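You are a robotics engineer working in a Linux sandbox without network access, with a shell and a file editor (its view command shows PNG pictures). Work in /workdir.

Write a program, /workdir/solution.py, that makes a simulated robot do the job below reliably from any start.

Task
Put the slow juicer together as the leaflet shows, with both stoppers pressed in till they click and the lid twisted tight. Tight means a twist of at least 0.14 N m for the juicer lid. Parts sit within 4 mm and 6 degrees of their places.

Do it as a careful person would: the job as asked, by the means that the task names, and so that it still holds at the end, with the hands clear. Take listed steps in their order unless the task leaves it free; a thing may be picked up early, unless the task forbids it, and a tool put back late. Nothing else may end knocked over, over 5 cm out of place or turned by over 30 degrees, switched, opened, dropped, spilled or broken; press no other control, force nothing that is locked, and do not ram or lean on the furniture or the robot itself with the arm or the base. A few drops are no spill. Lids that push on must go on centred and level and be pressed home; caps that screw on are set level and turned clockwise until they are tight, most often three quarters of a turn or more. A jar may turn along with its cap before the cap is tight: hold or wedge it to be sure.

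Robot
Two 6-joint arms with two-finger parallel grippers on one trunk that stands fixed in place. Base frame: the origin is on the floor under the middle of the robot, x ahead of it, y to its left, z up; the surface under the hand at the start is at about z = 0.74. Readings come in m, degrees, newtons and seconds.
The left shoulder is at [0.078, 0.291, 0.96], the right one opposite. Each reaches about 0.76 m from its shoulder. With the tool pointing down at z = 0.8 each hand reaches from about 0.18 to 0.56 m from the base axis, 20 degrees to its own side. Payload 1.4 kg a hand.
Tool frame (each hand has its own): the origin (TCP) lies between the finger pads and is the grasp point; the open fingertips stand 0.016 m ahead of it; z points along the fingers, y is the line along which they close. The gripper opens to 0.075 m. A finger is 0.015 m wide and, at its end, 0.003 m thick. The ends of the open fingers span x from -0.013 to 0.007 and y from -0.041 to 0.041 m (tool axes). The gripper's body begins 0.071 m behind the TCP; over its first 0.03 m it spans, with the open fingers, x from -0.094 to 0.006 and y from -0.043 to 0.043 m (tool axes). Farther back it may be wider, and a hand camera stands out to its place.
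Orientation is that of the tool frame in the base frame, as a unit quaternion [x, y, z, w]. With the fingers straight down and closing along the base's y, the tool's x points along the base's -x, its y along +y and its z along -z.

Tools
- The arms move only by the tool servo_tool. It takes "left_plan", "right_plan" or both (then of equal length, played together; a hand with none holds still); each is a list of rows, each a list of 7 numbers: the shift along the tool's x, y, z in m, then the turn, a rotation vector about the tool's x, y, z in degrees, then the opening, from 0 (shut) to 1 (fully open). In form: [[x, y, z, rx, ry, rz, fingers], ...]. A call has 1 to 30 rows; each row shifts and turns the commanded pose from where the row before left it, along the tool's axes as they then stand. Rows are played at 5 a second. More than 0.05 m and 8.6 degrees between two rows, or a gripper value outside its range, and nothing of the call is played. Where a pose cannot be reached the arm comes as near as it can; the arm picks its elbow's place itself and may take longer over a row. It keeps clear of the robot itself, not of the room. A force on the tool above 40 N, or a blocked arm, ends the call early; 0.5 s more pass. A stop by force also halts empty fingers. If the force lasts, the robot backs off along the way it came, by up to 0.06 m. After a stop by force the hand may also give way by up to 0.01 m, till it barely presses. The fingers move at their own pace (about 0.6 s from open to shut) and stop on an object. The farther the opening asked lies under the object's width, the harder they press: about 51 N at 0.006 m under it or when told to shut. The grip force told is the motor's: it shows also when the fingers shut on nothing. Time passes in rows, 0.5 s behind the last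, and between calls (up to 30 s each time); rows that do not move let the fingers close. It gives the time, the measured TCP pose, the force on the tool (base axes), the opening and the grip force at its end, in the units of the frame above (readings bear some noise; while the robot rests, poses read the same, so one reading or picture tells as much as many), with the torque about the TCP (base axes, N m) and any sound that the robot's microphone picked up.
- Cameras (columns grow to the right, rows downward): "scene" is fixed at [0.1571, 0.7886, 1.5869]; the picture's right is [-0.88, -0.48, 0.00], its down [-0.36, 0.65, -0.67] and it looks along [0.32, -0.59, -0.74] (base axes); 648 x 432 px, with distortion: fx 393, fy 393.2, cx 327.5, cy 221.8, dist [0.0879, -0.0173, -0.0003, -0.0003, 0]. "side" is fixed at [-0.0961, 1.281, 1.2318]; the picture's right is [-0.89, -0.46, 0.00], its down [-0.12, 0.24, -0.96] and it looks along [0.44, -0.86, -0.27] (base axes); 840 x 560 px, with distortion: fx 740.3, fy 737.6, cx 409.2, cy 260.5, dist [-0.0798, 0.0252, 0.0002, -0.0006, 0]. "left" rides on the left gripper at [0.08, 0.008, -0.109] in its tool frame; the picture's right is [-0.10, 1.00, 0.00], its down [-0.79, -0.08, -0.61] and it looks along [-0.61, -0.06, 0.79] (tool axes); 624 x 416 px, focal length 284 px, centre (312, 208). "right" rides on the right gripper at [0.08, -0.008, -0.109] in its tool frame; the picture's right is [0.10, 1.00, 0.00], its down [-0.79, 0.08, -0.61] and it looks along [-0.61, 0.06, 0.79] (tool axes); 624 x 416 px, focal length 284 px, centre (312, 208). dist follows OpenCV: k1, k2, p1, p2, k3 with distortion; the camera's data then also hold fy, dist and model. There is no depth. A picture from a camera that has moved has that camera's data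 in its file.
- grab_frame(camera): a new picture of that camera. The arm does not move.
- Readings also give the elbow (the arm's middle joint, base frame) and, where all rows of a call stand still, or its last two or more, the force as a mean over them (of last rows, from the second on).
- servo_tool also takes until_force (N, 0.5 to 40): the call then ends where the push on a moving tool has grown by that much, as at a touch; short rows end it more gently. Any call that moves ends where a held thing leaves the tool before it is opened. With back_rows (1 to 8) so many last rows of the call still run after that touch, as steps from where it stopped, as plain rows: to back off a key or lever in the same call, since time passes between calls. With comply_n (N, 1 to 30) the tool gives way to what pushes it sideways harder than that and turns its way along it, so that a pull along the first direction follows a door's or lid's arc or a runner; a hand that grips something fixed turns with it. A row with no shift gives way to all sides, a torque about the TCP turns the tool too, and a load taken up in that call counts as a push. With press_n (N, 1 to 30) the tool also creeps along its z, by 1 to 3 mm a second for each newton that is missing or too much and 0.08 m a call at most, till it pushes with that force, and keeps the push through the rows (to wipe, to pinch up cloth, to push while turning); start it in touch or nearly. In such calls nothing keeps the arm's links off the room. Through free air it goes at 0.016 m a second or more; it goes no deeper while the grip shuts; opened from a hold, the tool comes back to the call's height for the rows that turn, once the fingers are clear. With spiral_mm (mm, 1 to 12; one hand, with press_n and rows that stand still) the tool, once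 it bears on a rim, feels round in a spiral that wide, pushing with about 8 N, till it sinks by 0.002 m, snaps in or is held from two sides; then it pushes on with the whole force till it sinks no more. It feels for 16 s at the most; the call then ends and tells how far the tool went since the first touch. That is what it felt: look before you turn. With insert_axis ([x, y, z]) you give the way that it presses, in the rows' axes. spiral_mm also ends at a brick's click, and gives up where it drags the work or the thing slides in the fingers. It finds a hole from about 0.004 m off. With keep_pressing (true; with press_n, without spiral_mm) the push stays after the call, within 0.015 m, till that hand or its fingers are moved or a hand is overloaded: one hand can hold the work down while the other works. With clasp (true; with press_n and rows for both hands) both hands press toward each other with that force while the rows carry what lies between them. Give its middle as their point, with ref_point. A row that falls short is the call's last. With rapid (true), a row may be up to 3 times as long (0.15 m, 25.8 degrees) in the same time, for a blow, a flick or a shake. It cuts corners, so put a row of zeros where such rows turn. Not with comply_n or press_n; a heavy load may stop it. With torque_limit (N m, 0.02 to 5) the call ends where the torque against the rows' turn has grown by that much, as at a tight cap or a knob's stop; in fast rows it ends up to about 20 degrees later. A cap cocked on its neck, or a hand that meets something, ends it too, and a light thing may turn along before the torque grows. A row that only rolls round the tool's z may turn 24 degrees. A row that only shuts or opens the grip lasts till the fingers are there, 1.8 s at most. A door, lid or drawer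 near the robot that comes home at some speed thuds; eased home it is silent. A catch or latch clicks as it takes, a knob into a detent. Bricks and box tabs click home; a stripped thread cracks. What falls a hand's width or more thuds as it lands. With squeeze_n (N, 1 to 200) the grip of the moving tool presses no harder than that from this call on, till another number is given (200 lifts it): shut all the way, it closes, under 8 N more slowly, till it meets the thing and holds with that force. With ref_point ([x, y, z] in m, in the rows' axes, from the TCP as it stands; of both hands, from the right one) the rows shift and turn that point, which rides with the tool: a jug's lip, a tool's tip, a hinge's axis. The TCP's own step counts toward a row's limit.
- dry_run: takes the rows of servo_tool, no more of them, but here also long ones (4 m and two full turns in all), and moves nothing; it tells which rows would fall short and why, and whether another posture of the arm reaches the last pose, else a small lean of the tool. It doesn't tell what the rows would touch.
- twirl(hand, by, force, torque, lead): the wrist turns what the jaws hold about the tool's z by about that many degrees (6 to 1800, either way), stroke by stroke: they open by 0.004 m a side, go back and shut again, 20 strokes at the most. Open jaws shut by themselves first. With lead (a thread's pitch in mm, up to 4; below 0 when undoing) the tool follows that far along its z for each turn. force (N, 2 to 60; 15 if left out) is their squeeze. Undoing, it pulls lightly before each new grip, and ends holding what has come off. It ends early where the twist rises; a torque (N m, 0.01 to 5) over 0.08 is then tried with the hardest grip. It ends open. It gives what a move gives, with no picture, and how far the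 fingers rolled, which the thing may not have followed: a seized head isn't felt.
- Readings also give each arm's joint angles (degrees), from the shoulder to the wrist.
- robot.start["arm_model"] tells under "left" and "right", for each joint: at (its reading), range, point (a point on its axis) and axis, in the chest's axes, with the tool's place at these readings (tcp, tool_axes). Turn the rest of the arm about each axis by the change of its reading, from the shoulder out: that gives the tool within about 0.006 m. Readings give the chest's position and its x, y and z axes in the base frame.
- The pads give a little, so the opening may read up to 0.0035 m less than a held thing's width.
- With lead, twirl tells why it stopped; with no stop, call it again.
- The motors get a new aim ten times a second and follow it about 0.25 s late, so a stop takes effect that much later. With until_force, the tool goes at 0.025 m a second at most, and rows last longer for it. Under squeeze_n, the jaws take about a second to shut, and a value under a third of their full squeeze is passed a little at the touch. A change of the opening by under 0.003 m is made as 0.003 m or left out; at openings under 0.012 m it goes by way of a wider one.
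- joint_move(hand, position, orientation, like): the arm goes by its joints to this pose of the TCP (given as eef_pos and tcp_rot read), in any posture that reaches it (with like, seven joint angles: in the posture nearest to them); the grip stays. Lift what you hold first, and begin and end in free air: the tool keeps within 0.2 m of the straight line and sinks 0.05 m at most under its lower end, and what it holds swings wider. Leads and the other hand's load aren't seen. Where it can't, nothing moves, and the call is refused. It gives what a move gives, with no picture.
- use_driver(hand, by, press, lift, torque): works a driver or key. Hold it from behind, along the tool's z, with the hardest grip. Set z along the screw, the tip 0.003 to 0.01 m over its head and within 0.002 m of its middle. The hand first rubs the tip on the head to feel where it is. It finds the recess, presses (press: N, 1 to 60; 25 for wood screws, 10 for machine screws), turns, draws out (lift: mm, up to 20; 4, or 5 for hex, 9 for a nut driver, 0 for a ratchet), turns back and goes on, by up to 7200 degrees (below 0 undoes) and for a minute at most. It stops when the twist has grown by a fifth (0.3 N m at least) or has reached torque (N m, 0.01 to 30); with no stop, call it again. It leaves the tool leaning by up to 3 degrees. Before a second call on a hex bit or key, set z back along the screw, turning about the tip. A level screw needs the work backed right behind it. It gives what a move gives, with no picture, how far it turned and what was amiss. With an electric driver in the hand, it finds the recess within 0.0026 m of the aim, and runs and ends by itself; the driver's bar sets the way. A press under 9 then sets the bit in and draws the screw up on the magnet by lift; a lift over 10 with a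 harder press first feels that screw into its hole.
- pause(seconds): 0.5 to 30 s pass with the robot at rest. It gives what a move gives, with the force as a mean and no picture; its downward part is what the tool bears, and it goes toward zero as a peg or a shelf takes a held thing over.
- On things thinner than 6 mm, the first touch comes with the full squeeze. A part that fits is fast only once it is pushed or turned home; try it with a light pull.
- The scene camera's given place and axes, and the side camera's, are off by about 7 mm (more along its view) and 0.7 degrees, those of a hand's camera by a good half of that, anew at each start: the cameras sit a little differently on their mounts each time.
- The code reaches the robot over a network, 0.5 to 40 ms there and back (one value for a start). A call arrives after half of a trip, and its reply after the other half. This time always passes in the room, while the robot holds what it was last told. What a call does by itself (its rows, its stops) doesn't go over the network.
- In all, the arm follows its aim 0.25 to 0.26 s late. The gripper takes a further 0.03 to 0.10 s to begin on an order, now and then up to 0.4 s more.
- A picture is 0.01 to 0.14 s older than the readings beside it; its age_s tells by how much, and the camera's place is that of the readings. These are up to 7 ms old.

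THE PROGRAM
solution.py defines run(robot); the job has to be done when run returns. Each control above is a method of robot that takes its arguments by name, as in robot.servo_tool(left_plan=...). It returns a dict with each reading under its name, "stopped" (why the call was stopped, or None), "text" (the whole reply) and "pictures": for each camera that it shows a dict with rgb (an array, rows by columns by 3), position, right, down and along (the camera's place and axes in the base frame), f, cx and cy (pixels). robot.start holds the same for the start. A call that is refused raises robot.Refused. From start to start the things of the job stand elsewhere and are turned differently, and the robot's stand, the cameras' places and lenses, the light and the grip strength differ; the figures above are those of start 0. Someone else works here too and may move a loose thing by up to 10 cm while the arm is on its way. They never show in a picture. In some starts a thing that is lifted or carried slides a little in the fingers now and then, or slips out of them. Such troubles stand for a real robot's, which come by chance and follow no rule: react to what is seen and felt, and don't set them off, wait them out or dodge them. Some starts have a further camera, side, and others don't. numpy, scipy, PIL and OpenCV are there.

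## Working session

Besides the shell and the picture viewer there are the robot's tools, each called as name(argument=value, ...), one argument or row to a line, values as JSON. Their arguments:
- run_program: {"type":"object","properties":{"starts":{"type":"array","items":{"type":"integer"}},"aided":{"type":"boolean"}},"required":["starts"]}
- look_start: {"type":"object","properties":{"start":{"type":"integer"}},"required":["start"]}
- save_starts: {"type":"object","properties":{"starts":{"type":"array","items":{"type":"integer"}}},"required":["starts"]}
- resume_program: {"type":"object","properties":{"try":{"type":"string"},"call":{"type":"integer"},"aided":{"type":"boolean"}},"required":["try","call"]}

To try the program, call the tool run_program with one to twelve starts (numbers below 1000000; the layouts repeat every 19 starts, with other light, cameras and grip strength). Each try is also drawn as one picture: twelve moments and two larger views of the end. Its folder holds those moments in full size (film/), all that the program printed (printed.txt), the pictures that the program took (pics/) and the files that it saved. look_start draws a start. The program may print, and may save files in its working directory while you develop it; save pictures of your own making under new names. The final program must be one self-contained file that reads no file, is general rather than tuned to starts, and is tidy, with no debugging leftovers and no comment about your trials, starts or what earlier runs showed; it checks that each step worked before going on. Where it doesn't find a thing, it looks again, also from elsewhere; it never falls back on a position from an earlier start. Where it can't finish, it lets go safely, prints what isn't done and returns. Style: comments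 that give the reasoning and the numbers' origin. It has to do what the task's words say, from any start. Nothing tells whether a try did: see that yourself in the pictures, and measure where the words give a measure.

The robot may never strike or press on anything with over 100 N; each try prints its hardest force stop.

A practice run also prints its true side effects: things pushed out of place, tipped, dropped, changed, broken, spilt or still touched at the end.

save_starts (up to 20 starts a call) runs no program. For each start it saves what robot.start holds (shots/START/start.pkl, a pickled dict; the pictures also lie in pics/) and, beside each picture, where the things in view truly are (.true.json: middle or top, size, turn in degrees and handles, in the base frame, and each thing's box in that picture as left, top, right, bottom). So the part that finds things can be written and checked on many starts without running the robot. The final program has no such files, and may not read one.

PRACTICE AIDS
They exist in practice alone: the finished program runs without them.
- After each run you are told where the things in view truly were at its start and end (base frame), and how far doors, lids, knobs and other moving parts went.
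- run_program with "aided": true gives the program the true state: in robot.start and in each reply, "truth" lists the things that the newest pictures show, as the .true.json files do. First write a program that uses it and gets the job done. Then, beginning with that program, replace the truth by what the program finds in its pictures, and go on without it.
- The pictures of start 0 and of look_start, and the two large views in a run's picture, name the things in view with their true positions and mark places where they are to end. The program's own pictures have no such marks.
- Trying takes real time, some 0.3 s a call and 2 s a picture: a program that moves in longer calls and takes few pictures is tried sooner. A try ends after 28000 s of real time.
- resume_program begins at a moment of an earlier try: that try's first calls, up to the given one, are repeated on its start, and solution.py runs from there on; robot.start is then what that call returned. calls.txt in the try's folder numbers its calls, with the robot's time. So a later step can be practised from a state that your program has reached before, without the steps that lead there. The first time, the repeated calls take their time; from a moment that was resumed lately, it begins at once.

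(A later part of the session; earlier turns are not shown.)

```bash
cd /workdir && cat src/k_run.py src/g_plan.py
```

```text
# ---------------------------------------------------------------------------
# The job.
# ---------------------------------------------------------------------------

def seated(part):
    """The task allows 4 mm and 6 degrees; the rest is for what the pictures may be off."""
    pose = inv(seat_of(part)) @ part.pose()
    twist = abs(wrap(yaw_of(pose), part.step.period * DEG)) * (part.step.period >= 180)
    return norm(pose[:3, 3]) < 3.5 * MM and max(lean_of(pose), twist) < 5 * DEG


def judge(part):
    """Notes whether a part that has just been seen is in its place. From then on it goes along with its support."""
    if part.name not in FELT and seated(part):
        part.done = True
        if part.parent is None:
            part.put(part.pose(), SEATED, part.world.parts[part.step.support])


def move(part, carry):
    """One carry, to the seat or to another place on the table."""
    origin = part.pose()
    take(part, carry)
    try:
        if stuck(part):
            finish(part, carry._replace(yaw=yaw_of(inv(seat_of(part)) @ part.pose())))
        else:
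            bring(part, carry)
    except Lost:
        raise
    except Trouble:
        part.failures += 1
        if part.parent is carry.hand and not stuck(part):
            carry = plan_way_out(part, carry, origin)
            bring(part, carry)
    let_go(part, carry)
    carry.hand.back_off(50 * MM)
    if part.failures > 1 and carry.spot is not None:  # it may not stand the way it seems to
        relocate(part)
    elif not part.done:
        inspect(carry.hand, part)
        judge(part)
        part.failures += carry.spot is None and not part.done


def release(hand, lower):
    """Gets rid of the load after all else has failed; if it is still held, only once it rests on something."""
    part = hand.load
    with suppress(Trouble):
        if lower:
            height = apply(part.pose(), part.shape.skin)[:, Z].min() - TABLE
            descend(part, Carry(0, hand, None, 0, 0, raised(part.pose(), -height)), 0)
    part.put(part.pose(), IN_HAND)
    hand.load = None
    hand.fingers(min(hand.gap + 10 * MM, FULL_GAP))


def persist(part, plan):
    """Carries a part by that plan till it is in its place, or aside. Mishaps that may repeat count as failures."""
    for _ in range(12):
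        before = part.pose()
        try:
            move(part, plan(part))
            if plan is plan_aside:
                return
        except Trouble as trouble:
            holders = [hand for hand in part.world.arms if hand.load]
            for hand in holders:
                release(hand, not isinstance(trouble, Lost))
            if holders or isinstance(trouble, Lost) and not spotted(part):
                relocate(part)
            if holders or isinstance(trouble, Lost):
                judge(part)
            else:
                with suppress(Trouble):
                    moved_parts(part.world)
            part.failures += not holders and norm((part.pose() - before)[:3, 3]) < 0.01
        if part.done:
            return
    raise Trouble(f"the {part.name} doesn't get into its place")


def run(robot):
    world = World(robot)
    try:
        survey(world)
        bring_within_reach(world)
        for name in STEPS:
            persist(world.parts[name], plan_carry)
    except Trouble as trouble:
        print(f"Giving up, as {trouble}. Not done:", ", ".join(name for name in STEPS if not world.parts[name].done))
    for hand in world.arms:
        with suppress(Trouble):
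            go_to(hand, *PARKED)

# ---------------------------------------------------------------------------
# Choosing hand and grip. The arms are short for this table, so most grips have to be tilted.
# ---------------------------------------------------------------------------

TILTS = np.arange(-30, 86, 5) * DEG
HEADINGS = np.arange(0, 360, 10) * DEG
PAD, PAD_RADIUS = np.array([-2, 0, 9]) * MM, 7.5 * MM  # the largest circle on a fingertip, in tool axes
Grip = namedtuple("Grip", "tool width cost")  # the tool's pose in the part's axes, at heading 0


def grips_for(part, tilts=TILTS):
    holds = part.step.holds if part.step else RING_HOLDS
    if lean_of(part.pose()) > 20 * DEG:
        holds = holds + FALLEN_HOLDS.get(part.name, [])
    # After a failure, grips between the grid's angles and dearer ones get their chance.
    grips, random = [], np.random.default_rng(part.failures)
    twist, tip = random.uniform(-1, 1, 2) * [5 * DEG, 2.5 * DEG] * (part.failures > 0)
    for rank, (width, lowest, wall, past) in enumerate(np.array(holds) * MM):
        for offset in sorted({-wall, wall}):
            for tilt in tilts + tip:
                height = lowest + PAD_RADIUS * (abs(np.cos(tilt)) + abs(np.sin(tilt)))
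                if abs(tilt) > 90 * DEG:  # the part's top may be on the table
                    height = min(height, part.shape.height - 11 * MM)
                tool = turn(Z, twist) @ tool_at(past, offset, height, 0, tilt) @ shift(*-PAD)
                # At about 25 degrees the camera has a good view of both the part and what lies below it.
                cost = rank + ((tilt - 25 * DEG) / (40 * DEG)) ** 2
                grips.append(Grip(tool, width, cost + random.uniform(0, min(1.5 * part.failures, 4))))
    return grips


def opening_for(grip, spare):
    return min(grip.width + 2 * spare, FULL_GAP)


def stance_costs(hand, part, pose, grips, rise, spare, any_yaw=False):
    """Cost of taking or leaving the part at this pose, for each grip and heading; infinite where it can't be.

    The hand has to fit there open by spare a side, to back off, and to rise with the part. It had better have
    room to spare, a straight wrist and a camera that sees the part."""
    itself = [] if any_yaw else [(part.shape, pose)]
    costs = np.full((len(grips), len(HEADINGS)), np.inf)
    tools = pose @ turn(Z, HEADINGS) @ np.array([grip.tool for grip in grips])[:, None]
    widths = np.array([grip.width for grip in grips])
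    for grip in {grip.width: grip for grip in grips}.values():
        g, h = np.nonzero((widths == grip.width)[:, None] & (hand.joints_for(tools)[1] > 0))
        room, gap = np.full(len(g), np.inf), np.full(len(g), np.inf)
        moves = [(backed_off, distance * MM) for distance in (0, 12, 28, 50)]
        moves += [(raised, height) for height in np.linspace(rise, 0, int(rise / 0.03) + 1, endpoint=False)]
        for move, distance in moves:
            if not len(g):
                break
            q, joint_room = hand.joints_for(move(tools[g, h], distance))
            if move is raised:
                free = hand.clearance(q, grip.width, skip=[part], later=True)
            else:
                free = hand.clearance(q, opening_for(grip, spare), skip=[part], extra=itself, later=True)
            room, gap = np.minimum(room, joint_room), np.minimum(gap, free)
            keep = (room > 0) & (gap > 1 * MM)
            g, h, room, gap = g[keep], h[keep], room[keep], gap[keep]
        swivel = hand.joints_for(tools[g, h])[0][:, 4:] - [np.pi / 2, 0]
        middle = apply(pose, apply(grip.tool, PAD) * [0, 0, 1])
        blind = hand.world.hidden(middle, (tools[g, h] @ hand.mount)[:, :3, 3], part)
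        costs[g, h] = 3 * np.exp(-room / (4 * DEG)) + 6 * np.exp(-gap / (2.5 * MM))
        costs[g, h] += 0.3 * (swivel ** 2).sum(1) + 3 * blind
    return costs


def seat_of(part):
    """The part's final pose. Only base and bowl have a yaw that counts."""
    support = part.world.parts[part.step.support]
    seat = support.pose() @ shift(part.step.x * MM, 0, part.step.z * MM)
    if part.name == "sieve" and support.done:  # the sieve has more play than its cup, so it can take up half of that one's
        seat = shift(*-offset_of(support)[:2] / 2) @ seat
    return seat


def offset_of(part):
    """Where the part's foot is from its seat, in the room's axes."""
    return part.pose()[:3, 3] - seat_of(part)[:3, 3]


def lift_for(part):
    """How far the part has to go straight up to be free."""
    offset = offset_of(part)
    return max(0.04, (part.step.over + 15) * MM - offset[Z]) if norm(offset[:2]) < 0.02 else 0.04


def spare_for(part):
    """How far the open fingers stay off a part that they are to take; less where there is little room."""
    return 5 * MM if norm(offset_of(part)[:2]) < 0.02 else 9 * MM


def stuck(part):
    """Whether the part is centred on its seat and may be partly pushed or screwed on."""
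    offset = offset_of(part)
    return (part.name in STICKING and norm(offset[:2]) < 4 * MM and offset[Z] < (part.step.rest + 4) * MM
            and lean_of(part.pose()) < 6 * DEG)


def free_spots(part, count):
    """Places on the table where the part has room, those first that both hands reach well."""
    world, spots = part.world, []
    taken = [footprint(apply(pose, shape.skin)) for shape, pose in world.things(part)] + world.reserved
    for x in np.arange(0.22, 0.66, 0.02):
        for y in np.arange(-0.56, 0.57, 0.02):
            room = min(-cv2.pointPolygonTest(outline, (x, y), True) for outline in taken) - part.shape.radius
            if room > 12 * MM and cv2.pointPolygonTest(world.table, (x, y), True) > 0.5 * part.shape.radius:
                awkward = sorted(abs(norm(hand.shoulder[:2] - (x, y)) - 0.4) for hand in world.arms)
                spots.append((awkward[0] + 0.5 * awkward[1] - 2 * min(room, 0.06), x, y))
    chosen = []
    for _, *spot in sorted(spots):
        if len(chosen) < count and all(norm(np.subtract(spot, other)) > 0.05 for other in chosen):
            chosen.append(spot)
    return [shift(*spot, TABLE) @ turn(Z, yaw_of(seat_of(part))) for spot in chosen]


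class Carry(namedtuple("Carry", "cost hand grip heading yaw spot aside", defaults=[(0, 0)])):
    """Taking a part at a heading in its own axes, and leaving it turned by yaw on a spot, or else on its seat."""

    def grasp(self, part):
        return part.pose() @ turn(Z, self.heading) @ self.grip.tool

    def goal(self, part):
        return shift(*self.aside) @ (seat_of(part) if self.spot is None else self.spot) @ turn(Z, self.yaw)

    def height(self, part):
        return part.pose()[Z, 3] - self.goal(part)[Z, 3]

    def tool(self, part, height):
        """The tool's pose that puts the part, as it now lies in the hand, this far over the goal."""
        return raised(self.goal(part), height) @ inv(part.pose()) @ self.hand.pose()


def carries(part, grips, takes, leaves, spot=None):
    """The cheapest carry for each yaw, given each hand's stance costs at the two ends."""
    best, own = [], np.array([[grip.cost] for grip in grips])
    for k, yaw in enumerate(HEADINGS):
        total = own + np.array(takes) + np.roll(leaves, -k, -1)
        a, g, h = np.unravel_index(total.argmin(), total.shape)
        best.append(Carry(total[a, g, h], part.world.arms[a], grips[g], HEADINGS[h], yaw, spot))
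    return best


def cheapest(options):
    if not options:
        raise NoWay("there is no room")
    return min(options, key=lambda option: option.cost)


def seat_costs(part, grips):
    pose = raised(seat_of(part), 6 * MM * (part.name == "seal"))  # on its last bit, the fingers may brush the bowl's rim
    return np.array([stance_costs(hand, part, pose, grips, (part.step.over + 15) * MM, 5 * MM) for hand in part.world.arms])


def plan_carry(part):
    """The carry to the seat or, if there is no good one, to a spot from which there is."""
    grips, hands, stride = grips_for(part), part.world.arms, part.step.period // 10
    seat = seat_costs(part, grips)
    here = [stance_costs(hand, part, part.pose(), grips, lift_for(part), spare_for(part)) for hand in hands]
    if part.name in TWISTED:  # the more headings a grip has on the seat, the fewer strokes it takes
        seat += 20 / np.maximum(np.isfinite(seat).sum(-1, keepdims=True) - 1, 0.1)
    best = cheapest(carries(part, grips, here, seat)[::stride])
    own = np.array([[grip.cost] for grip in grips])
    second_carry = 3  # what one more carry is worth, in the units of the stance costs
    if stuck(part) or np.isfinite(best.cost) and best.cost < (own + here).min() + (own + seat).min() + second_carry:
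        return best
    for spot in free_spots(part, 10):
        there = [stance_costs(hand, part, spot, grips, 0.04, 9 * MM, any_yaw=True) for hand in hands]
        onward = np.array([carry.cost for carry in carries(part, grips, there, seat)])
        for k, carry in enumerate(carries(part, grips, here, there, spot)):
            best = cheapest([best, carry._replace(cost=carry.cost + np.roll(onward, k)[::stride].min() + second_carry)])
    return best if np.isfinite(best.cost) or lean_of(part.pose()) < 20 * DEG else plan_tumble(part)


def plan_tumble(part):
    """For a fallen part that can't be set up from where it lies: the carry that lays it so that it can be."""
    grips, options = grips_for(part, np.arange(-175, 180, 10) * DEG), []

    def costs(pose):
        return np.array([stance_costs(hand, part, pose, grips, 0.04, 9 * MM) for hand in part.world.arms])

    here = costs(part.pose())
    for upright in free_spots(part, 2) if np.isfinite(here).any() else ():
        setting_up = np.array([[grip.cost] for grip in grips]) + costs(upright).min(-1, keepdims=True)
        for stance, angle in product(sorted(part.shape.falls, key=lean_of)[:3], HEADINGS[::6]):
            spot = upright @ turn(Z, angle) @ stance
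            there = costs(spot)
            carry = cheapest(carries(part, grips, here, there, spot)[::1 if len(part.shape.yaws) == 1 else 18])
            # From upside down it may take a second such carry.
            again = 30 if lean_of(stance) < lean_of(part.pose()) - 20 * DEG else np.inf
            options.append(carry._replace(cost=carry.cost + min((there + setting_up).min(), again)))
    return cheapest(options)


def plan_aside(part):
    """The carry to any free spot."""
    grips, hands = grips_for(part), part.world.arms
    here = [stance_costs(hand, part, part.pose(), grips, 0.04, 9 * MM) for hand in hands]
    options = []
    for spot in free_spots(part, 4):
        there = [stance_costs(hand, part, spot, grips, 0.04, 9 * MM, any_yaw=True) for hand in hands]
        options += carries(part, grips, here, there, spot)
    return cheapest(options)


def plan_way_out(part, carry, origin):
    """The carry that leaves a held part on the table, with the grip as it is."""
    grip = carry.grip._replace(tool=inv(part.pose()) @ carry.hand.pose())
    spots = free_spots(part, 10) + [origin] * bool(abs(origin[Z, 3] - TABLE) < 2 * MM and lean_of(origin) < 2 * DEG)
    costs = np.array([stance_costs(carry.hand, part, spot, [grip], 0.04, 5 * MM)[0] for spot in spots])
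    if not np.isfinite(costs).any():
        raise NoWay(f"there is no place to put the {part.name} down")
    s, h = np.unravel_index(costs.argmin(), costs.shape)
    return carry._replace(spot=spots[s], yaw=HEADINGS[h])
```

```bash
cd /workdir && cat src/a_math.py src/c_arm.py src/f_hand.py
```

```text
"""Puts the slow juicer together in the leaflet's order."""
from collections import namedtuple
from contextlib import suppress
from functools import cached_property, lru_cache
from itertools import chain, product

import cv2
import numpy as np
from numpy.linalg import inv, norm
from scipy.sparse.csgraph import dijkstra
from scipy.spatial import cKDTree
from scipy.spatial.distance import cdist
from scipy.spatial.transform import Rotation

MM = 0.001
DEG = np.pi / 180
TABLE = 0.74  # height of the table top, from the task
X, Y, Z = 0, 1, 2


class Trouble(Exception):
    """A step didn't come out as it should."""


class Lost(Trouble):
    """A part isn't where it is thought to be."""


class Dropped(Lost):
    """A part has left the fingers."""


class NoWay(Trouble):
    """An arm can't get somewhere; it hasn't moved."""


# ---------------------------------------------------------------------------
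# Poses are 4 x 4 matrices. All helpers also take stacks of them.
# ---------------------------------------------------------------------------

def shift(x=0.0, y=0.0, z=0.0):
    offset = np.stack(np.broadcast_arrays(x, y, z), -1)
    pose = np.zeros(offset.shape[:-1] + (4, 4)) + np.eye(4)
    pose[..., :3, 3] = offset
    return pose


def turn(axis, angle):
    pose = np.zeros(np.shape(angle) + (4, 4)) + np.eye(4)
    i, j = (axis + 1) % 3, (axis + 2) % 3
    pose[..., i, i] = pose[..., j, j] = np.cos(angle)
    pose[..., j, i], pose[..., i, j] = np.sin(angle), -np.sin(angle)
    return pose


def frame(axes, origin):
    pose = shift(*origin)
    pose[:3, :3] = Rotation.from_matrix(axes).as_matrix()
    return pose


def nudge(step):
    """The pose for six numbers: a shift and a rotation vector."""
    pose = shift(*np.moveaxis(step[..., :3], -1, 0))
    pose[..., :3, :3] = Rotation.from_rotvec(np.array(step[..., 3:])).as_matrix()
    return pose


def step_between(a, b):
    """The six numbers that lead from pose a to pose b, in a's axes."""
    pose = inv(a) @ b
    return np.concatenate([pose[..., :3, 3], Rotation.from_matrix(pose[..., :3, :3]).as_rotvec()], -1)


def between(a, b, shares):
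    return a @ nudge(np.multiply.outer(shares, step_between(a, b)))


def apply(pose, points):
    moved = np.asarray(points) @ np.swapaxes(pose[..., :3, :3], -1, -2)
    return moved + (pose[..., :3, 3] if np.ndim(points) == 1 else pose[..., None, :3, 3])


def unit(v):
    return v / np.maximum(norm(v, axis=-1, keepdims=True), 1e-12)


def wrap(angle, period=2 * np.pi):
    return (angle + period / 2) % period - period / 2


def yaw_of(pose):
    return np.arctan2(pose[1, 0] - pose[0, 1], pose[0, 0] + pose[1, 1])


def lean_of(pose):
    return np.arccos(np.clip(pose[2, 2], -1, 1))


def footprint(points):
    return cv2.convexHull(np.float32(points[:, :2]))


def spread(across, up, lean, yaw):
    """Standard deviations of a pose, given in mm and degrees."""
    return np.array([across * MM, across * MM, up * MM, lean * DEG, lean * DEG, yaw * DEG])


def tool_at(x, y, z, heading, tilt):
    """A tool pose with the fingers closing level, tilted from straight down toward the heading."""
    return shift(x, y, z) @ turn(Z, heading) @ turn(Y, np.pi - tilt)


# ---------------------------------------------------------------------------
# The arms: geometry, and the errors that lie between their readings and the truth.
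# ---------------------------------------------------------------------------

# Lengths and joint ranges are those of robot.start["arm_model"], the ranges less about 3 degrees.
UPPER_ARM, FOREARM, FOREARM_SET, WRIST = 0.264, 0.245, 0.06, 0.074
TOOL = shift(0.0437, 0, 0.1664)
JOINT_LOW = np.array([-145, -85, 15, -86, 5, -115]) * DEG
JOINT_HIGH = np.array([170, 115, 172, 86, 175, 115]) * DEG
STIFFNESS = np.array([400, 400, 350, 18, 20, 15])  # N m per radian, from leaning on the table
FULL_GAP = 0.075

# A finger in slices, in mm and tool axes, as measured in the hand's own picture:
# z, lowest x, highest x, and its thickness at those two.
FINGER = np.array([(16.5, -6, 5.5, 2.4, 2.4), (1.5, -19, 6, 3, 5.2), (-11, -31, 6, 3, 7.4), (-38, -57, 6, 4, 19),
                   (-46, -68, 7, 6, 22.5), (-56, -94, 7.7, 22.7, 22.7), (-66, -94, 7.7, 22.7, 22.7)]) * MM
# What touches things is its convex hull, as the torques show when its flank is pressed on.
FINGER_HULL = np.array([FINGER[0], np.array([-46, -82, 7.4, 20, 22.5]) * MM, *FINGER[-2:]])
# Its outline in the picture (x, distance from the pad's face, z), for finding the camera's mount.
FINGER_OUTLINE = np.array([(-55.8, 3, -37.5), (-24.4, 0.5, -4.3), (-6.1, 0.1, 16.1), (5, 0.2, 16.7), (6, 2.4, 15.9),
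                           (5.8, 5.2, 1.5), (6, 7.4, -11.3), (5.5, 22.1, -45.4), (7.7, 22.7, -54)]) * MM
CARRIAGE = np.array([(x, y, z) for x in (-94, 7) for y in (-52, 52) for z in (-101, -66)]) * MM


def finger_slices(gap, levels=FINGER[:, 0], finger=FINGER):
    """Corners of the fingers' slices: (finger, slice, corner, xyz)."""
    x0, x1, t0, t1 = (np.interp(-levels, -finger[:, 0], column) for column in finger.T[1:])
    one = np.array([(x0, 0 * t0, levels), (x1, 0 * t1, levels), (x1, t1, levels), (x0, t0, levels)])
    one = one.transpose(2, 0, 1) + [0, gap / 2, 0]
    return np.array([one, one * [1, -1, 1]])


@lru_cache
def hand_balls(gap):
    """The hand as balls (x, y, z, radius) in tool axes. The fingers are points, too close for a wall to pass."""
    edges = finger_slices(gap, np.arange(16.5, -60, -3) * MM, FINGER_HULL)
    balls = [(*corner, 0) for corner in edges.reshape(-1, 3)]
    for finger in finger_slices(gap, np.array([16.5, 9, 1.5, -7, -16, -26, -37, -50, -65]) * MM, FINGER_HULL):
        for corners in finger:
            spacing = 0.006 + 0.14 * (FINGER[0, 0] - corners[0, 2])
            for a, b in zip(corners, np.roll(corners, -1, 0)):
                n = int(np.ceil(norm(b - a) / spacing))
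                balls += [(*(a + (b - a) * i / n), 0) for i in range(1, n)]
    balls += [(x, y, -0.083, 0.018) for x in (-0.08, -0.056, -0.032, -0.008) for y in np.linspace(-0.036, 0.036, 4)]
    balls += [(-0.0437, 0, z, 0.031) for z in (-0.11, -0.135, -0.16, -0.18)]  # the gripper's motor
    balls += [(x, 0, -0.128, 0.009) for x in np.arange(-0.005, 0.075, 0.012)]  # the camera's boom
    return np.array(balls + [(0.089, 0, -0.121, 0.021)])  # the camera


# Balls on the links: link number, place in that link's axes, radius.
LINK_BALLS = np.array([(0, 0, 0, -0.06, 0.045), (1, 0, 0, 0, 0.05), (2, 0, 0, 0, 0.05), (3, 0, 0, 0, 0.04)]
                      + [(1, 0, 0, z, 0.038) for z in (0.055, 0.105, 0.16, 0.21)]
                      + [(2, -FOREARM_SET, 0, z, 0.036) for z in (0.03, 0.075, 0.12, 0.16, 0.2)]
                      + [(3, -0.047, 0, WRIST, 0.037), (3, -0.03, 0, 0.03, 0.03)])


class Arm:
    """One arm. Its share of the world's state vector holds the errors of its readings."""
    # Joint offsets, pose of the foot, sag per N m, camera mount, and what is left at any one posture.
    OFFSET, FOOT, SAG, MOUNT, LOCAL = slice(0, 6), slice(6, 12), slice(12, 18), slice(18, 24), slice(24, 30)
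    # Their means and spreads, from comparing readings with pictures of known things.
    MEAN = np.r_[np.zeros(10), -0.7 * DEG, 0, np.array([0, 0.03, 0.07, 0.3, 0.5, 0]) * DEG, np.zeros(12)]
    SPREAD = np.r_[np.array([0.6, 0.7, 0.8, 2.2, 1.5, 3.2]) * DEG, spread(7, 7, 0.5, 0.3),
                   np.array([0.01, 0.04, 0.08, 0.2, 0.3, 0.01]) * DEG, spread(3, 5, 0.3, 0.3),
                   spread(0.6, 0.6, 0.2, 0.2)]

    def __init__(self, world, name):
        self.world, self.name = world, name
        self.side = 1 if name == "left" else -1
        self.shoulder = np.array([0.06, 0.3 * self.side, 0.96])
        self.state = world.enlarge(self.MEAN, self.SPREAD)
        right = unit(np.array([-0.097 * self.side, 0.995, 0]))
        along = unit(np.array([-0.608, -0.0592 * self.side, 0.7915]))
        self.mount = frame(np.c_[right, np.cross(along, right), along], (0.08, 0.0075 * self.side, -0.109))
        self.read(world.robot.start)
        self.aim, self.opening = self.reading, FULL_GAP
        self.q_seen = self.q
        self.load, self.trim = None, np.zeros(3)

    def read(self, reply):
        axes = Rotation.from_quat(reply[self.name + "_tcp_rot"]).as_matrix()
        self.reading = frame(axes, reply[self.name + "_eef_pos"])
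        self.q = self.solve(self.reading)[0]
        self.gap = reply[self.name + "_finger_gap"]
        self.force, self.torque = np.array(reply[self.name + "_wrist_force"]), np.array(reply[self.name + "_ft_torque"])

    def links(self, q):
        """Frames of the six links and the tool, by the arm's drawing."""
        q, side = np.moveaxis(q, -1, 0), self.side
        frames = [shift(*self.shoulder) @ turn(Z, -side * q[0])]
        for link in (shift(0.02) @ turn(Y, q[1]), shift(z=UPPER_ARM) @ turn(Y, q[2]),
                     shift(-FOREARM_SET, 0, FOREARM) @ turn(Y, q[3]),
                     shift(z=WRIST) @ turn(X, side * (np.pi / 2 - q[4])), turn(Z, -side * q[5]), TOOL):
            frames.append(frames[-1] @ link)
        return frames

    def solve(self, tool):
        """Joint angles for a tool pose, elbow up and bent by 6 degrees at least, and the reach that is to spare."""
        wrist = tool @ inv(TOOL)
        x, y, z = np.moveaxis(wrist[..., :3, 3] - self.shoulder, -1, 0)
        bearing = np.arctan2(y, x)
        axes = turn(Z, -bearing) @ wrist
        pitch = wrap(np.arctan2(axes[..., 0, 2], axes[..., 2, 2]) - 0.75 * np.pi) + 0.75 * np.pi
        out, up = np.hypot(x, y) - 0.02 - WRIST * np.sin(pitch), z - WRIST * np.cos(pitch)
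        forearm = np.hypot(FOREARM, FOREARM_SET)
        cosine = (out ** 2 + up ** 2 - UPPER_ARM ** 2 - forearm ** 2) / (2 * UPPER_ARM * forearm)
        bend = np.arccos(np.clip(cosine, -1, np.cos(6 * DEG)))
        lift = np.arctan2(out, up) - np.arctan2(forearm * np.sin(bend), UPPER_ARM + forearm * np.cos(bend))
        elbow = bend + np.arctan2(FOREARM_SET, FOREARM)
        swivel = np.pi / 2 + self.side * np.arcsin(np.clip(axes[..., 1, 2], -1, 1))
        roll = -self.side * np.arctan2(axes[..., 1, 0], axes[..., 1, 1])
        q = np.stack([-self.side * bearing, lift, elbow, pitch - lift - elbow, swivel, roll], -1)
        return q, UPPER_ARM + forearm - np.hypot(out, up)

    def joint_error(self, q, errors):
        """The joints' offsets, and their sag under the links' weight (kg and places fitted to pictures)."""
        frames, torque = self.links(q), np.zeros(np.shape(q))
        for link, mass, place in ((1, 1.4, (0, 0, 0.13)), (2, 0.98, (-0.05, 0, 0.12)),
                                  (3, 0.47, (0, 0, 0.06)), (5, 1.0, (0.01, 0, 0.07))):
            for joint in range(1, min(link, 4) + 1):
                axis = frames[joint][..., :3, Y] if joint < 4 else -self.side * frames[joint][..., :3, X]
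                lever = apply(frames[link], place) - frames[joint][..., :3, 3]
                torque[..., joint] += 9.81 * mass * np.cross(lever, axis)[..., Z]
        return errors[..., self.OFFSET] + errors[..., self.SAG] * torque

    def foot(self, errors):
        return shift(*self.shoulder) @ nudge(errors[..., self.FOOT]) @ shift(*-self.shoulder)

    def true_links(self, q, state=None):
        errors = (self.world.state if state is None else state)[..., self.state]
        frames = self.foot(errors) @ np.array(self.links(q + self.joint_error(q, errors)))
        frames[-1] = frames[-1] @ nudge(errors[..., self.LOCAL])
        return frames

    def pose(self, state=None):
        """Where the tool truly is."""
        return self.true_links(self.q, state)[-1]

    def joints_for(self, tool):
        """The joint readings at which the tool truly has this pose, and their room to the limits.

        Each 1.5 mm of spare reach after the first count like a degree of room."""
        errors = self.world.state[self.state]
        q, spare = self.solve(inv(self.foot(errors)) @ tool @ inv(nudge(errors[self.LOCAL])))
        q = q - self.joint_error(q, errors)
        return q, np.minimum(np.minimum(q - JOINT_LOW, JOINT_HIGH - q).min(-1), (spare / (1.5 * MM) - 1) * DEG)

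    def link_balls(self, frames):
        places = [apply(frames[int(ball[0])], ball[1:4]) for ball in LINK_BALLS]
        return np.stack(places, -2), LINK_BALLS[:, 4]

    def balls(self, q):
        """The whole arm, coarsely, at these joint readings."""
        frames, hand = self.true_links(q), hand_balls(round(self.gap, 3))
        hand = np.vstack([hand[hand[:, 3] > 0], [(-0.03, 0, -0.04, 0.055), (0, 0, 0, 0.012 + self.gap / 2)]])
        places, radii = self.link_balls(frames)
        return np.vstack([places, apply(frames[-1], hand[:, :3])]), np.r_[radii, hand[:, 3]]


# ---------------------------------------------------------------------------
# Moving an arm without touching anything.
# ---------------------------------------------------------------------------

def eased(length):
    """Shares of a way that is so many full rows long; it starts and ends gently, or the soft joints swing."""
    count = int(length) + 3
    speed = np.minimum(np.minimum(np.arange(count), np.arange(count)[::-1]) + 0.7, 2.5)
    return np.cumsum(speed) / speed.sum()


def raised(pose, height):
    return shift(z=height) @ pose


def backed_off(tool, distance):
    """The empty hand comes and goes halfway between upright and along its fingers."""
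    away = unit([0, 0, 1] - tool[..., :3, Z]) * distance
    return shift(*np.moveaxis(away, -1, 0)) @ tool


PARKED = (0.22, 0.5, 1.02, 30, 15)  # out of the other arm's way and of the room cameras' sight lines


class Hand(Arm):
    TRAVEL_ROOM = 15 * MM  # kept on the way: the tool sags by a centimetre while it moves

    @property
    def other(self):
        return next(arm for arm in self.world.arms if arm is not self)

    def clearance(self, q, gap, skip=(), load=None, extra=(), later=False):
        """For each row of joint readings, the least distance to anything, up to 3 cm.

        The load is a shape with its pose in tool axes; extra are more shapes with their poses.
        Later, the other arm will be parked."""
        frames, hand = self.true_links(q), hand_balls(round(gap, 3))
        if load:
            rim = apply(load[1], load[0].skin)
            hand = np.vstack([hand, np.c_[rim, np.zeros(len(rim))]])
        links, link_radii = self.link_balls(frames)
        outer = LINK_BALLS[:, 0] >= 2
        places = np.concatenate([apply(frames[-1], hand[:, :3]), links[:, outer]], 1)
        radii = np.r_[hand[:, 3], link_radii[outer] + 0.015]  # the motors' edges stand out of the links' balls
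        guarded = np.r_[hand[:, X] < 0.01, link_radii[outer] > 0]
        # The fingertips have to go down to the table for flat parts, so they get 3 mm of credit there.
        # While a part's place is unknown, all that is lower than the tallest loose part counts as taken.
        floor = TABLE + 0.11 * any(not self.world.parts[name].known for name in STEPS)
        least = np.minimum((places[..., Z] - radii - floor + 3 * MM * (radii == 0)).min(1), 0.03)
        low, high = (places - radii[:, None]).min(1) - 0.03, (places + radii[:, None]).max(1) + 0.03
        for shape, pose in self.world.things(self.load, *skip) + list(extra):
            corners = apply(pose, shape.corners)
            start, end = corners.min(0), corners.max(0)
            near = np.flatnonzero(np.all((low < end) & (high > start), 1))
            reach = radii[:, None] + 0.03
            i, j = np.nonzero(np.all((places[near] + reach > start) & (places[near] - reach < end), 2))
            gaps = shape.distance(apply(inv(pose), places[near[i], j])) - radii[j] - shape.margin * guarded[j]
            np.minimum.at(least, near[i], gaps)
        # The other arm and this arm's own first links, against the larger balls and a tenth of the small ones.
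        coarse = (radii > 0) | (np.arange(len(radii)) % 10 == 0)
        there, sizes = self.other.balls(self.other.posture(*PARKED) if later else self.other.q)
        gaps = cdist(places[:, coarse].reshape(-1, 3), there) - sizes - 0.02
        least = np.minimum(least, (gaps.min(1).reshape(len(q), -1) - radii[coarse]).min(1))
        coarse[len(hand):] = False
        coarse &= np.r_[abs(hand[:, X] + TOOL[0, 3]) > 0.04, np.zeros(outer.sum(), bool)]
        inner = LINK_BALLS[:, 0] <= 2
        gaps = norm(places[:, coarse, None] - links[:, None, inner], axis=3) - link_radii[inner]
        return np.minimum(least, (gaps.min(2) - radii[coarse]).min(1))

    def posture(self, x, y, z, heading, tilt):
        """Joint readings for a pose given in m and degrees for the left hand, or for its mirror image."""
        return self.joints_for(tool_at(x, y * self.side, z, heading * DEG * self.side, tilt * DEG))[0]

    def carried(self):
        return self.load and (self.load.shape, inv(self.pose()) @ self.load.pose())

    def length(self, a, b):
        """About how far the hand goes between two postures; the factors are the joints' levers in m."""
        return norm((a - b) * [0.55, 0.55, 0.45, 0.25, 0.2, 0.16], axis=-1)

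    def route(self, goal):
        """Postures to go through to the goal: the shortest free way among more and more random ones."""
        random, ends, load = np.random.default_rng(0), np.array([self.q, goal]), self.carried()
        gap, tools, nodes = max(self.gap, self.opening), self.true_links(ends)[-1], ends
        room = np.minimum(self.TRAVEL_ROOM, self.clearance(ends, gap, load=load) - 1.5 * MM)

        @lru_cache(None)
        def free(i, j):
            q = np.linspace(nodes[i], nodes[j], int(self.length(nodes[i], nodes[j]) / 0.012) + 5)
            # Near an end that is itself close to something, the room asked for grows gradually.
            needed = np.minimum((room + 0.12 * self.length(q[:, None], ends)).min(1), self.TRAVEL_ROOM)
            return np.all(self.clearance(q, gap, load=load) >= needed)

        # Mostly the way leads up and toward the shoulder. At the end of the reach it may have to go sideways.
        for count, up, across in (0, 0, 0), (40, 0.08, 0.04), (120, 0.05, 0.06), (240, 0.06, 0.07):
            if count:
                vias = between(*tools, random.choice([0, 0, 0.25, 0.5, 0.75, 1, 1], count))
                offsets = random.normal([0, 0, up], [across, across, 0.7 * up], (count, 3))
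                vias[:, :3, 3] += offsets * random.uniform(0.4, 2, (count, 1))
                vias[:, :2, 3] += (self.shoulder[:2] - vias[:, :2, 3]) * random.uniform(0, 3 * up, (count, 1))
                q = np.clip(self.joints_for(vias)[0], JOINT_LOW, JOINT_HIGH)
                nodes = np.vstack([nodes, q[self.clearance(q, gap, load=load) > self.TRAVEL_ROOM]])
            cost = self.length(nodes[:, None], nodes) + 0.05  # a link that is blocked gets cost 0
            # Links are tried only as a way needs them. In a hard case those at the two ends are all tried first.
            links = [(i, j) for i in (0, 1) for j in range(2, len(nodes)) if count > 40]
            for _ in range(60 + 2 * count):
                for i, j in links:
                    cost[i, j] = cost[j, i] = cost[i, j] * free(i, j)
                total, previous = dijkstra(cost, indices=1, return_predecessors=True)
                if np.isinf(total[0]):
                    break
                way = [0]
                while way[-1] != 1:
                    way.append(previous[way[-1]])
                links = [sorted(link) for link in zip(way, way[1:])]
                if all(free(*link) for link in links):
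                    return nodes[way[1:]]
        raise NoWay(f"the {self.name} hand finds no free way")

    def play(self, aims, **options):
        """Sends the rows that lead through these poses, given as the readings show them."""
        aims = np.array([self.aim, *aims])
        steps = step_between(aims[:-1], aims[1:]) / [1, 1, 1, DEG, DEG, DEG]
        rows = [[*step, self.opening / FULL_GAP] for step in steps.tolist()]
        self.aim, robot = aims[-1], self.world.robot
        for part in np.array_split(rows, -(-len(rows) // 30)):
            try:
                reply = robot.servo_tool(**{self.name + "_plan": part.tolist()}, **options)
            except robot.Refused as refusal:
                self.aim = self.reading
                raise Trouble(str(refusal)) from refusal
            for arm in self.world.arms:
                arm.read(reply)
            self.world.clicks += "snap" in str(reply.get("heard"))
            if reply["stopped"] or any("out of reach" in key for key in reply):
                self.aim = self.reading
                if "left the tool" in str(reply["stopped"]):
                    raise Dropped("a part has slipped out of the fingers")
                if reply["stopped"]:
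                    raise Trouble(reply["stopped"])
                return

    def travel(self, goal):
        """Goes by a free way to these joint readings."""
        q, aims = self.q, []
        for via in self.route(goal):
            # A row may be 0.05 m and 8.6 degrees long; a load is carried at three quarters of that pace.
            tools = self.links(np.linspace(q, via, 21))[-1]
            steps = 20 * step_between(tools[:-1], tools[1:]) / np.repeat([0.046, 8 * DEG], 3)
            length = norm(steps.reshape(-1, 3), axis=1).max() / (0.75 if self.load else 1)
            aims += list(self.links(q + np.outer(np.r_[eased(length), 1], via - q))[-1])
            q = via
        self.play(aims)
        if self.length(self.q, goal) > 0.05:
            raise Trouble(f"the {self.name} hand is held up on its way")
        # Rows are relative, so the aim is only reckoned. At rest in free air the reading tells about where it is.
        self.aim, self.trim = between(self.aim, self.reading, 0.3), np.zeros(3)

    def aim_for(self, tool, push=(0, 0, 0)):
        """The aim at which the tool has this true pose while its fingertips push with that force."""
        q, room = self.joints_for(tool)
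        if np.min(room) < -5 * DEG:  # less than that is made up by the margins, or missed by a few millimetres
            raise NoWay(f"the {self.name} hand can't reach that far")
        q = np.clip(q, JOINT_LOW - 2 * DEG, JOINT_HIGH + 2 * DEG)
        tips = apply(self.links(q + 1e-6 * np.eye(7, 6, -1))[-1], PAD)
        return self.links(q + (tips[1:] - tips[0]) / 1e-6 @ push / STIFFNESS)[-1]

    def slide(self, tool, pace=20 * MM, push=(0, 0, 0)):
        """Goes straight to a true tool pose."""
        goal = shift(*self.trim) @ self.aim_for(tool, push)
        step = step_between(self.aim, goal)
        length = max(norm(step[:3]) / pace, norm(step[3:]) / (5 * DEG))
        self.play(between(self.aim, goal, eased(length)))

    def steer(self, tool):
        """A slide through free air. Friction leaves the joints short of their aim; the next slide makes up for it."""
        self.slide(tool)
        missing = self.aim_for(tool)[:3, 3] - self.reading[:3, 3]
        self.trim = np.clip(self.trim + 0.6 * np.clip(missing, -4 * MM, 4 * MM), -10 * MM, 10 * MM)
        return missing

    def line_up(self, tool, within, level=False):
        """Steers to a pose, if need be a few times. Returns by how much it is missed, with level only sideways."""
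        for _ in range(3):
            missed = norm(self.steer(tool)[:3 - level])
            if missed < within:
                break
        return missed

    def relax(self):
        """Takes off what push is left."""
        self.play(between(self.aim, shift(*self.trim) @ self.reading, eased(1)))

    def wiggle(self):
        """Two small circles. A chamfer can't centre a part against the joints' friction, unless these move."""
        angles, radii = np.arange(18) * 45 * DEG, np.r_[2, [4] * 14, 2, 0, 0] * MM
        self.play(shift(radii * np.cos(angles), radii * np.sin(angles)) @ self.aim)

    def back_off(self, distance, move=backed_off):
        """Backs off, or rises, by that much or as far as the joints allow."""
        tools = np.array([move(self.pose(), share * distance) for share in np.linspace(0, 1, 12)])
        reached = np.cumprod(self.joints_for(tools)[1] > -4 * DEG).sum()
        if reached > 1 and distance > 0:
            self.slide(tools[reached - 1])

    def fingers(self, opening, **options):
        self.opening = opening
        self.play([self.aim], **options)

    def look(self, watched=None):
        return self.world.study(self.world.view(self.name), watched)
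```

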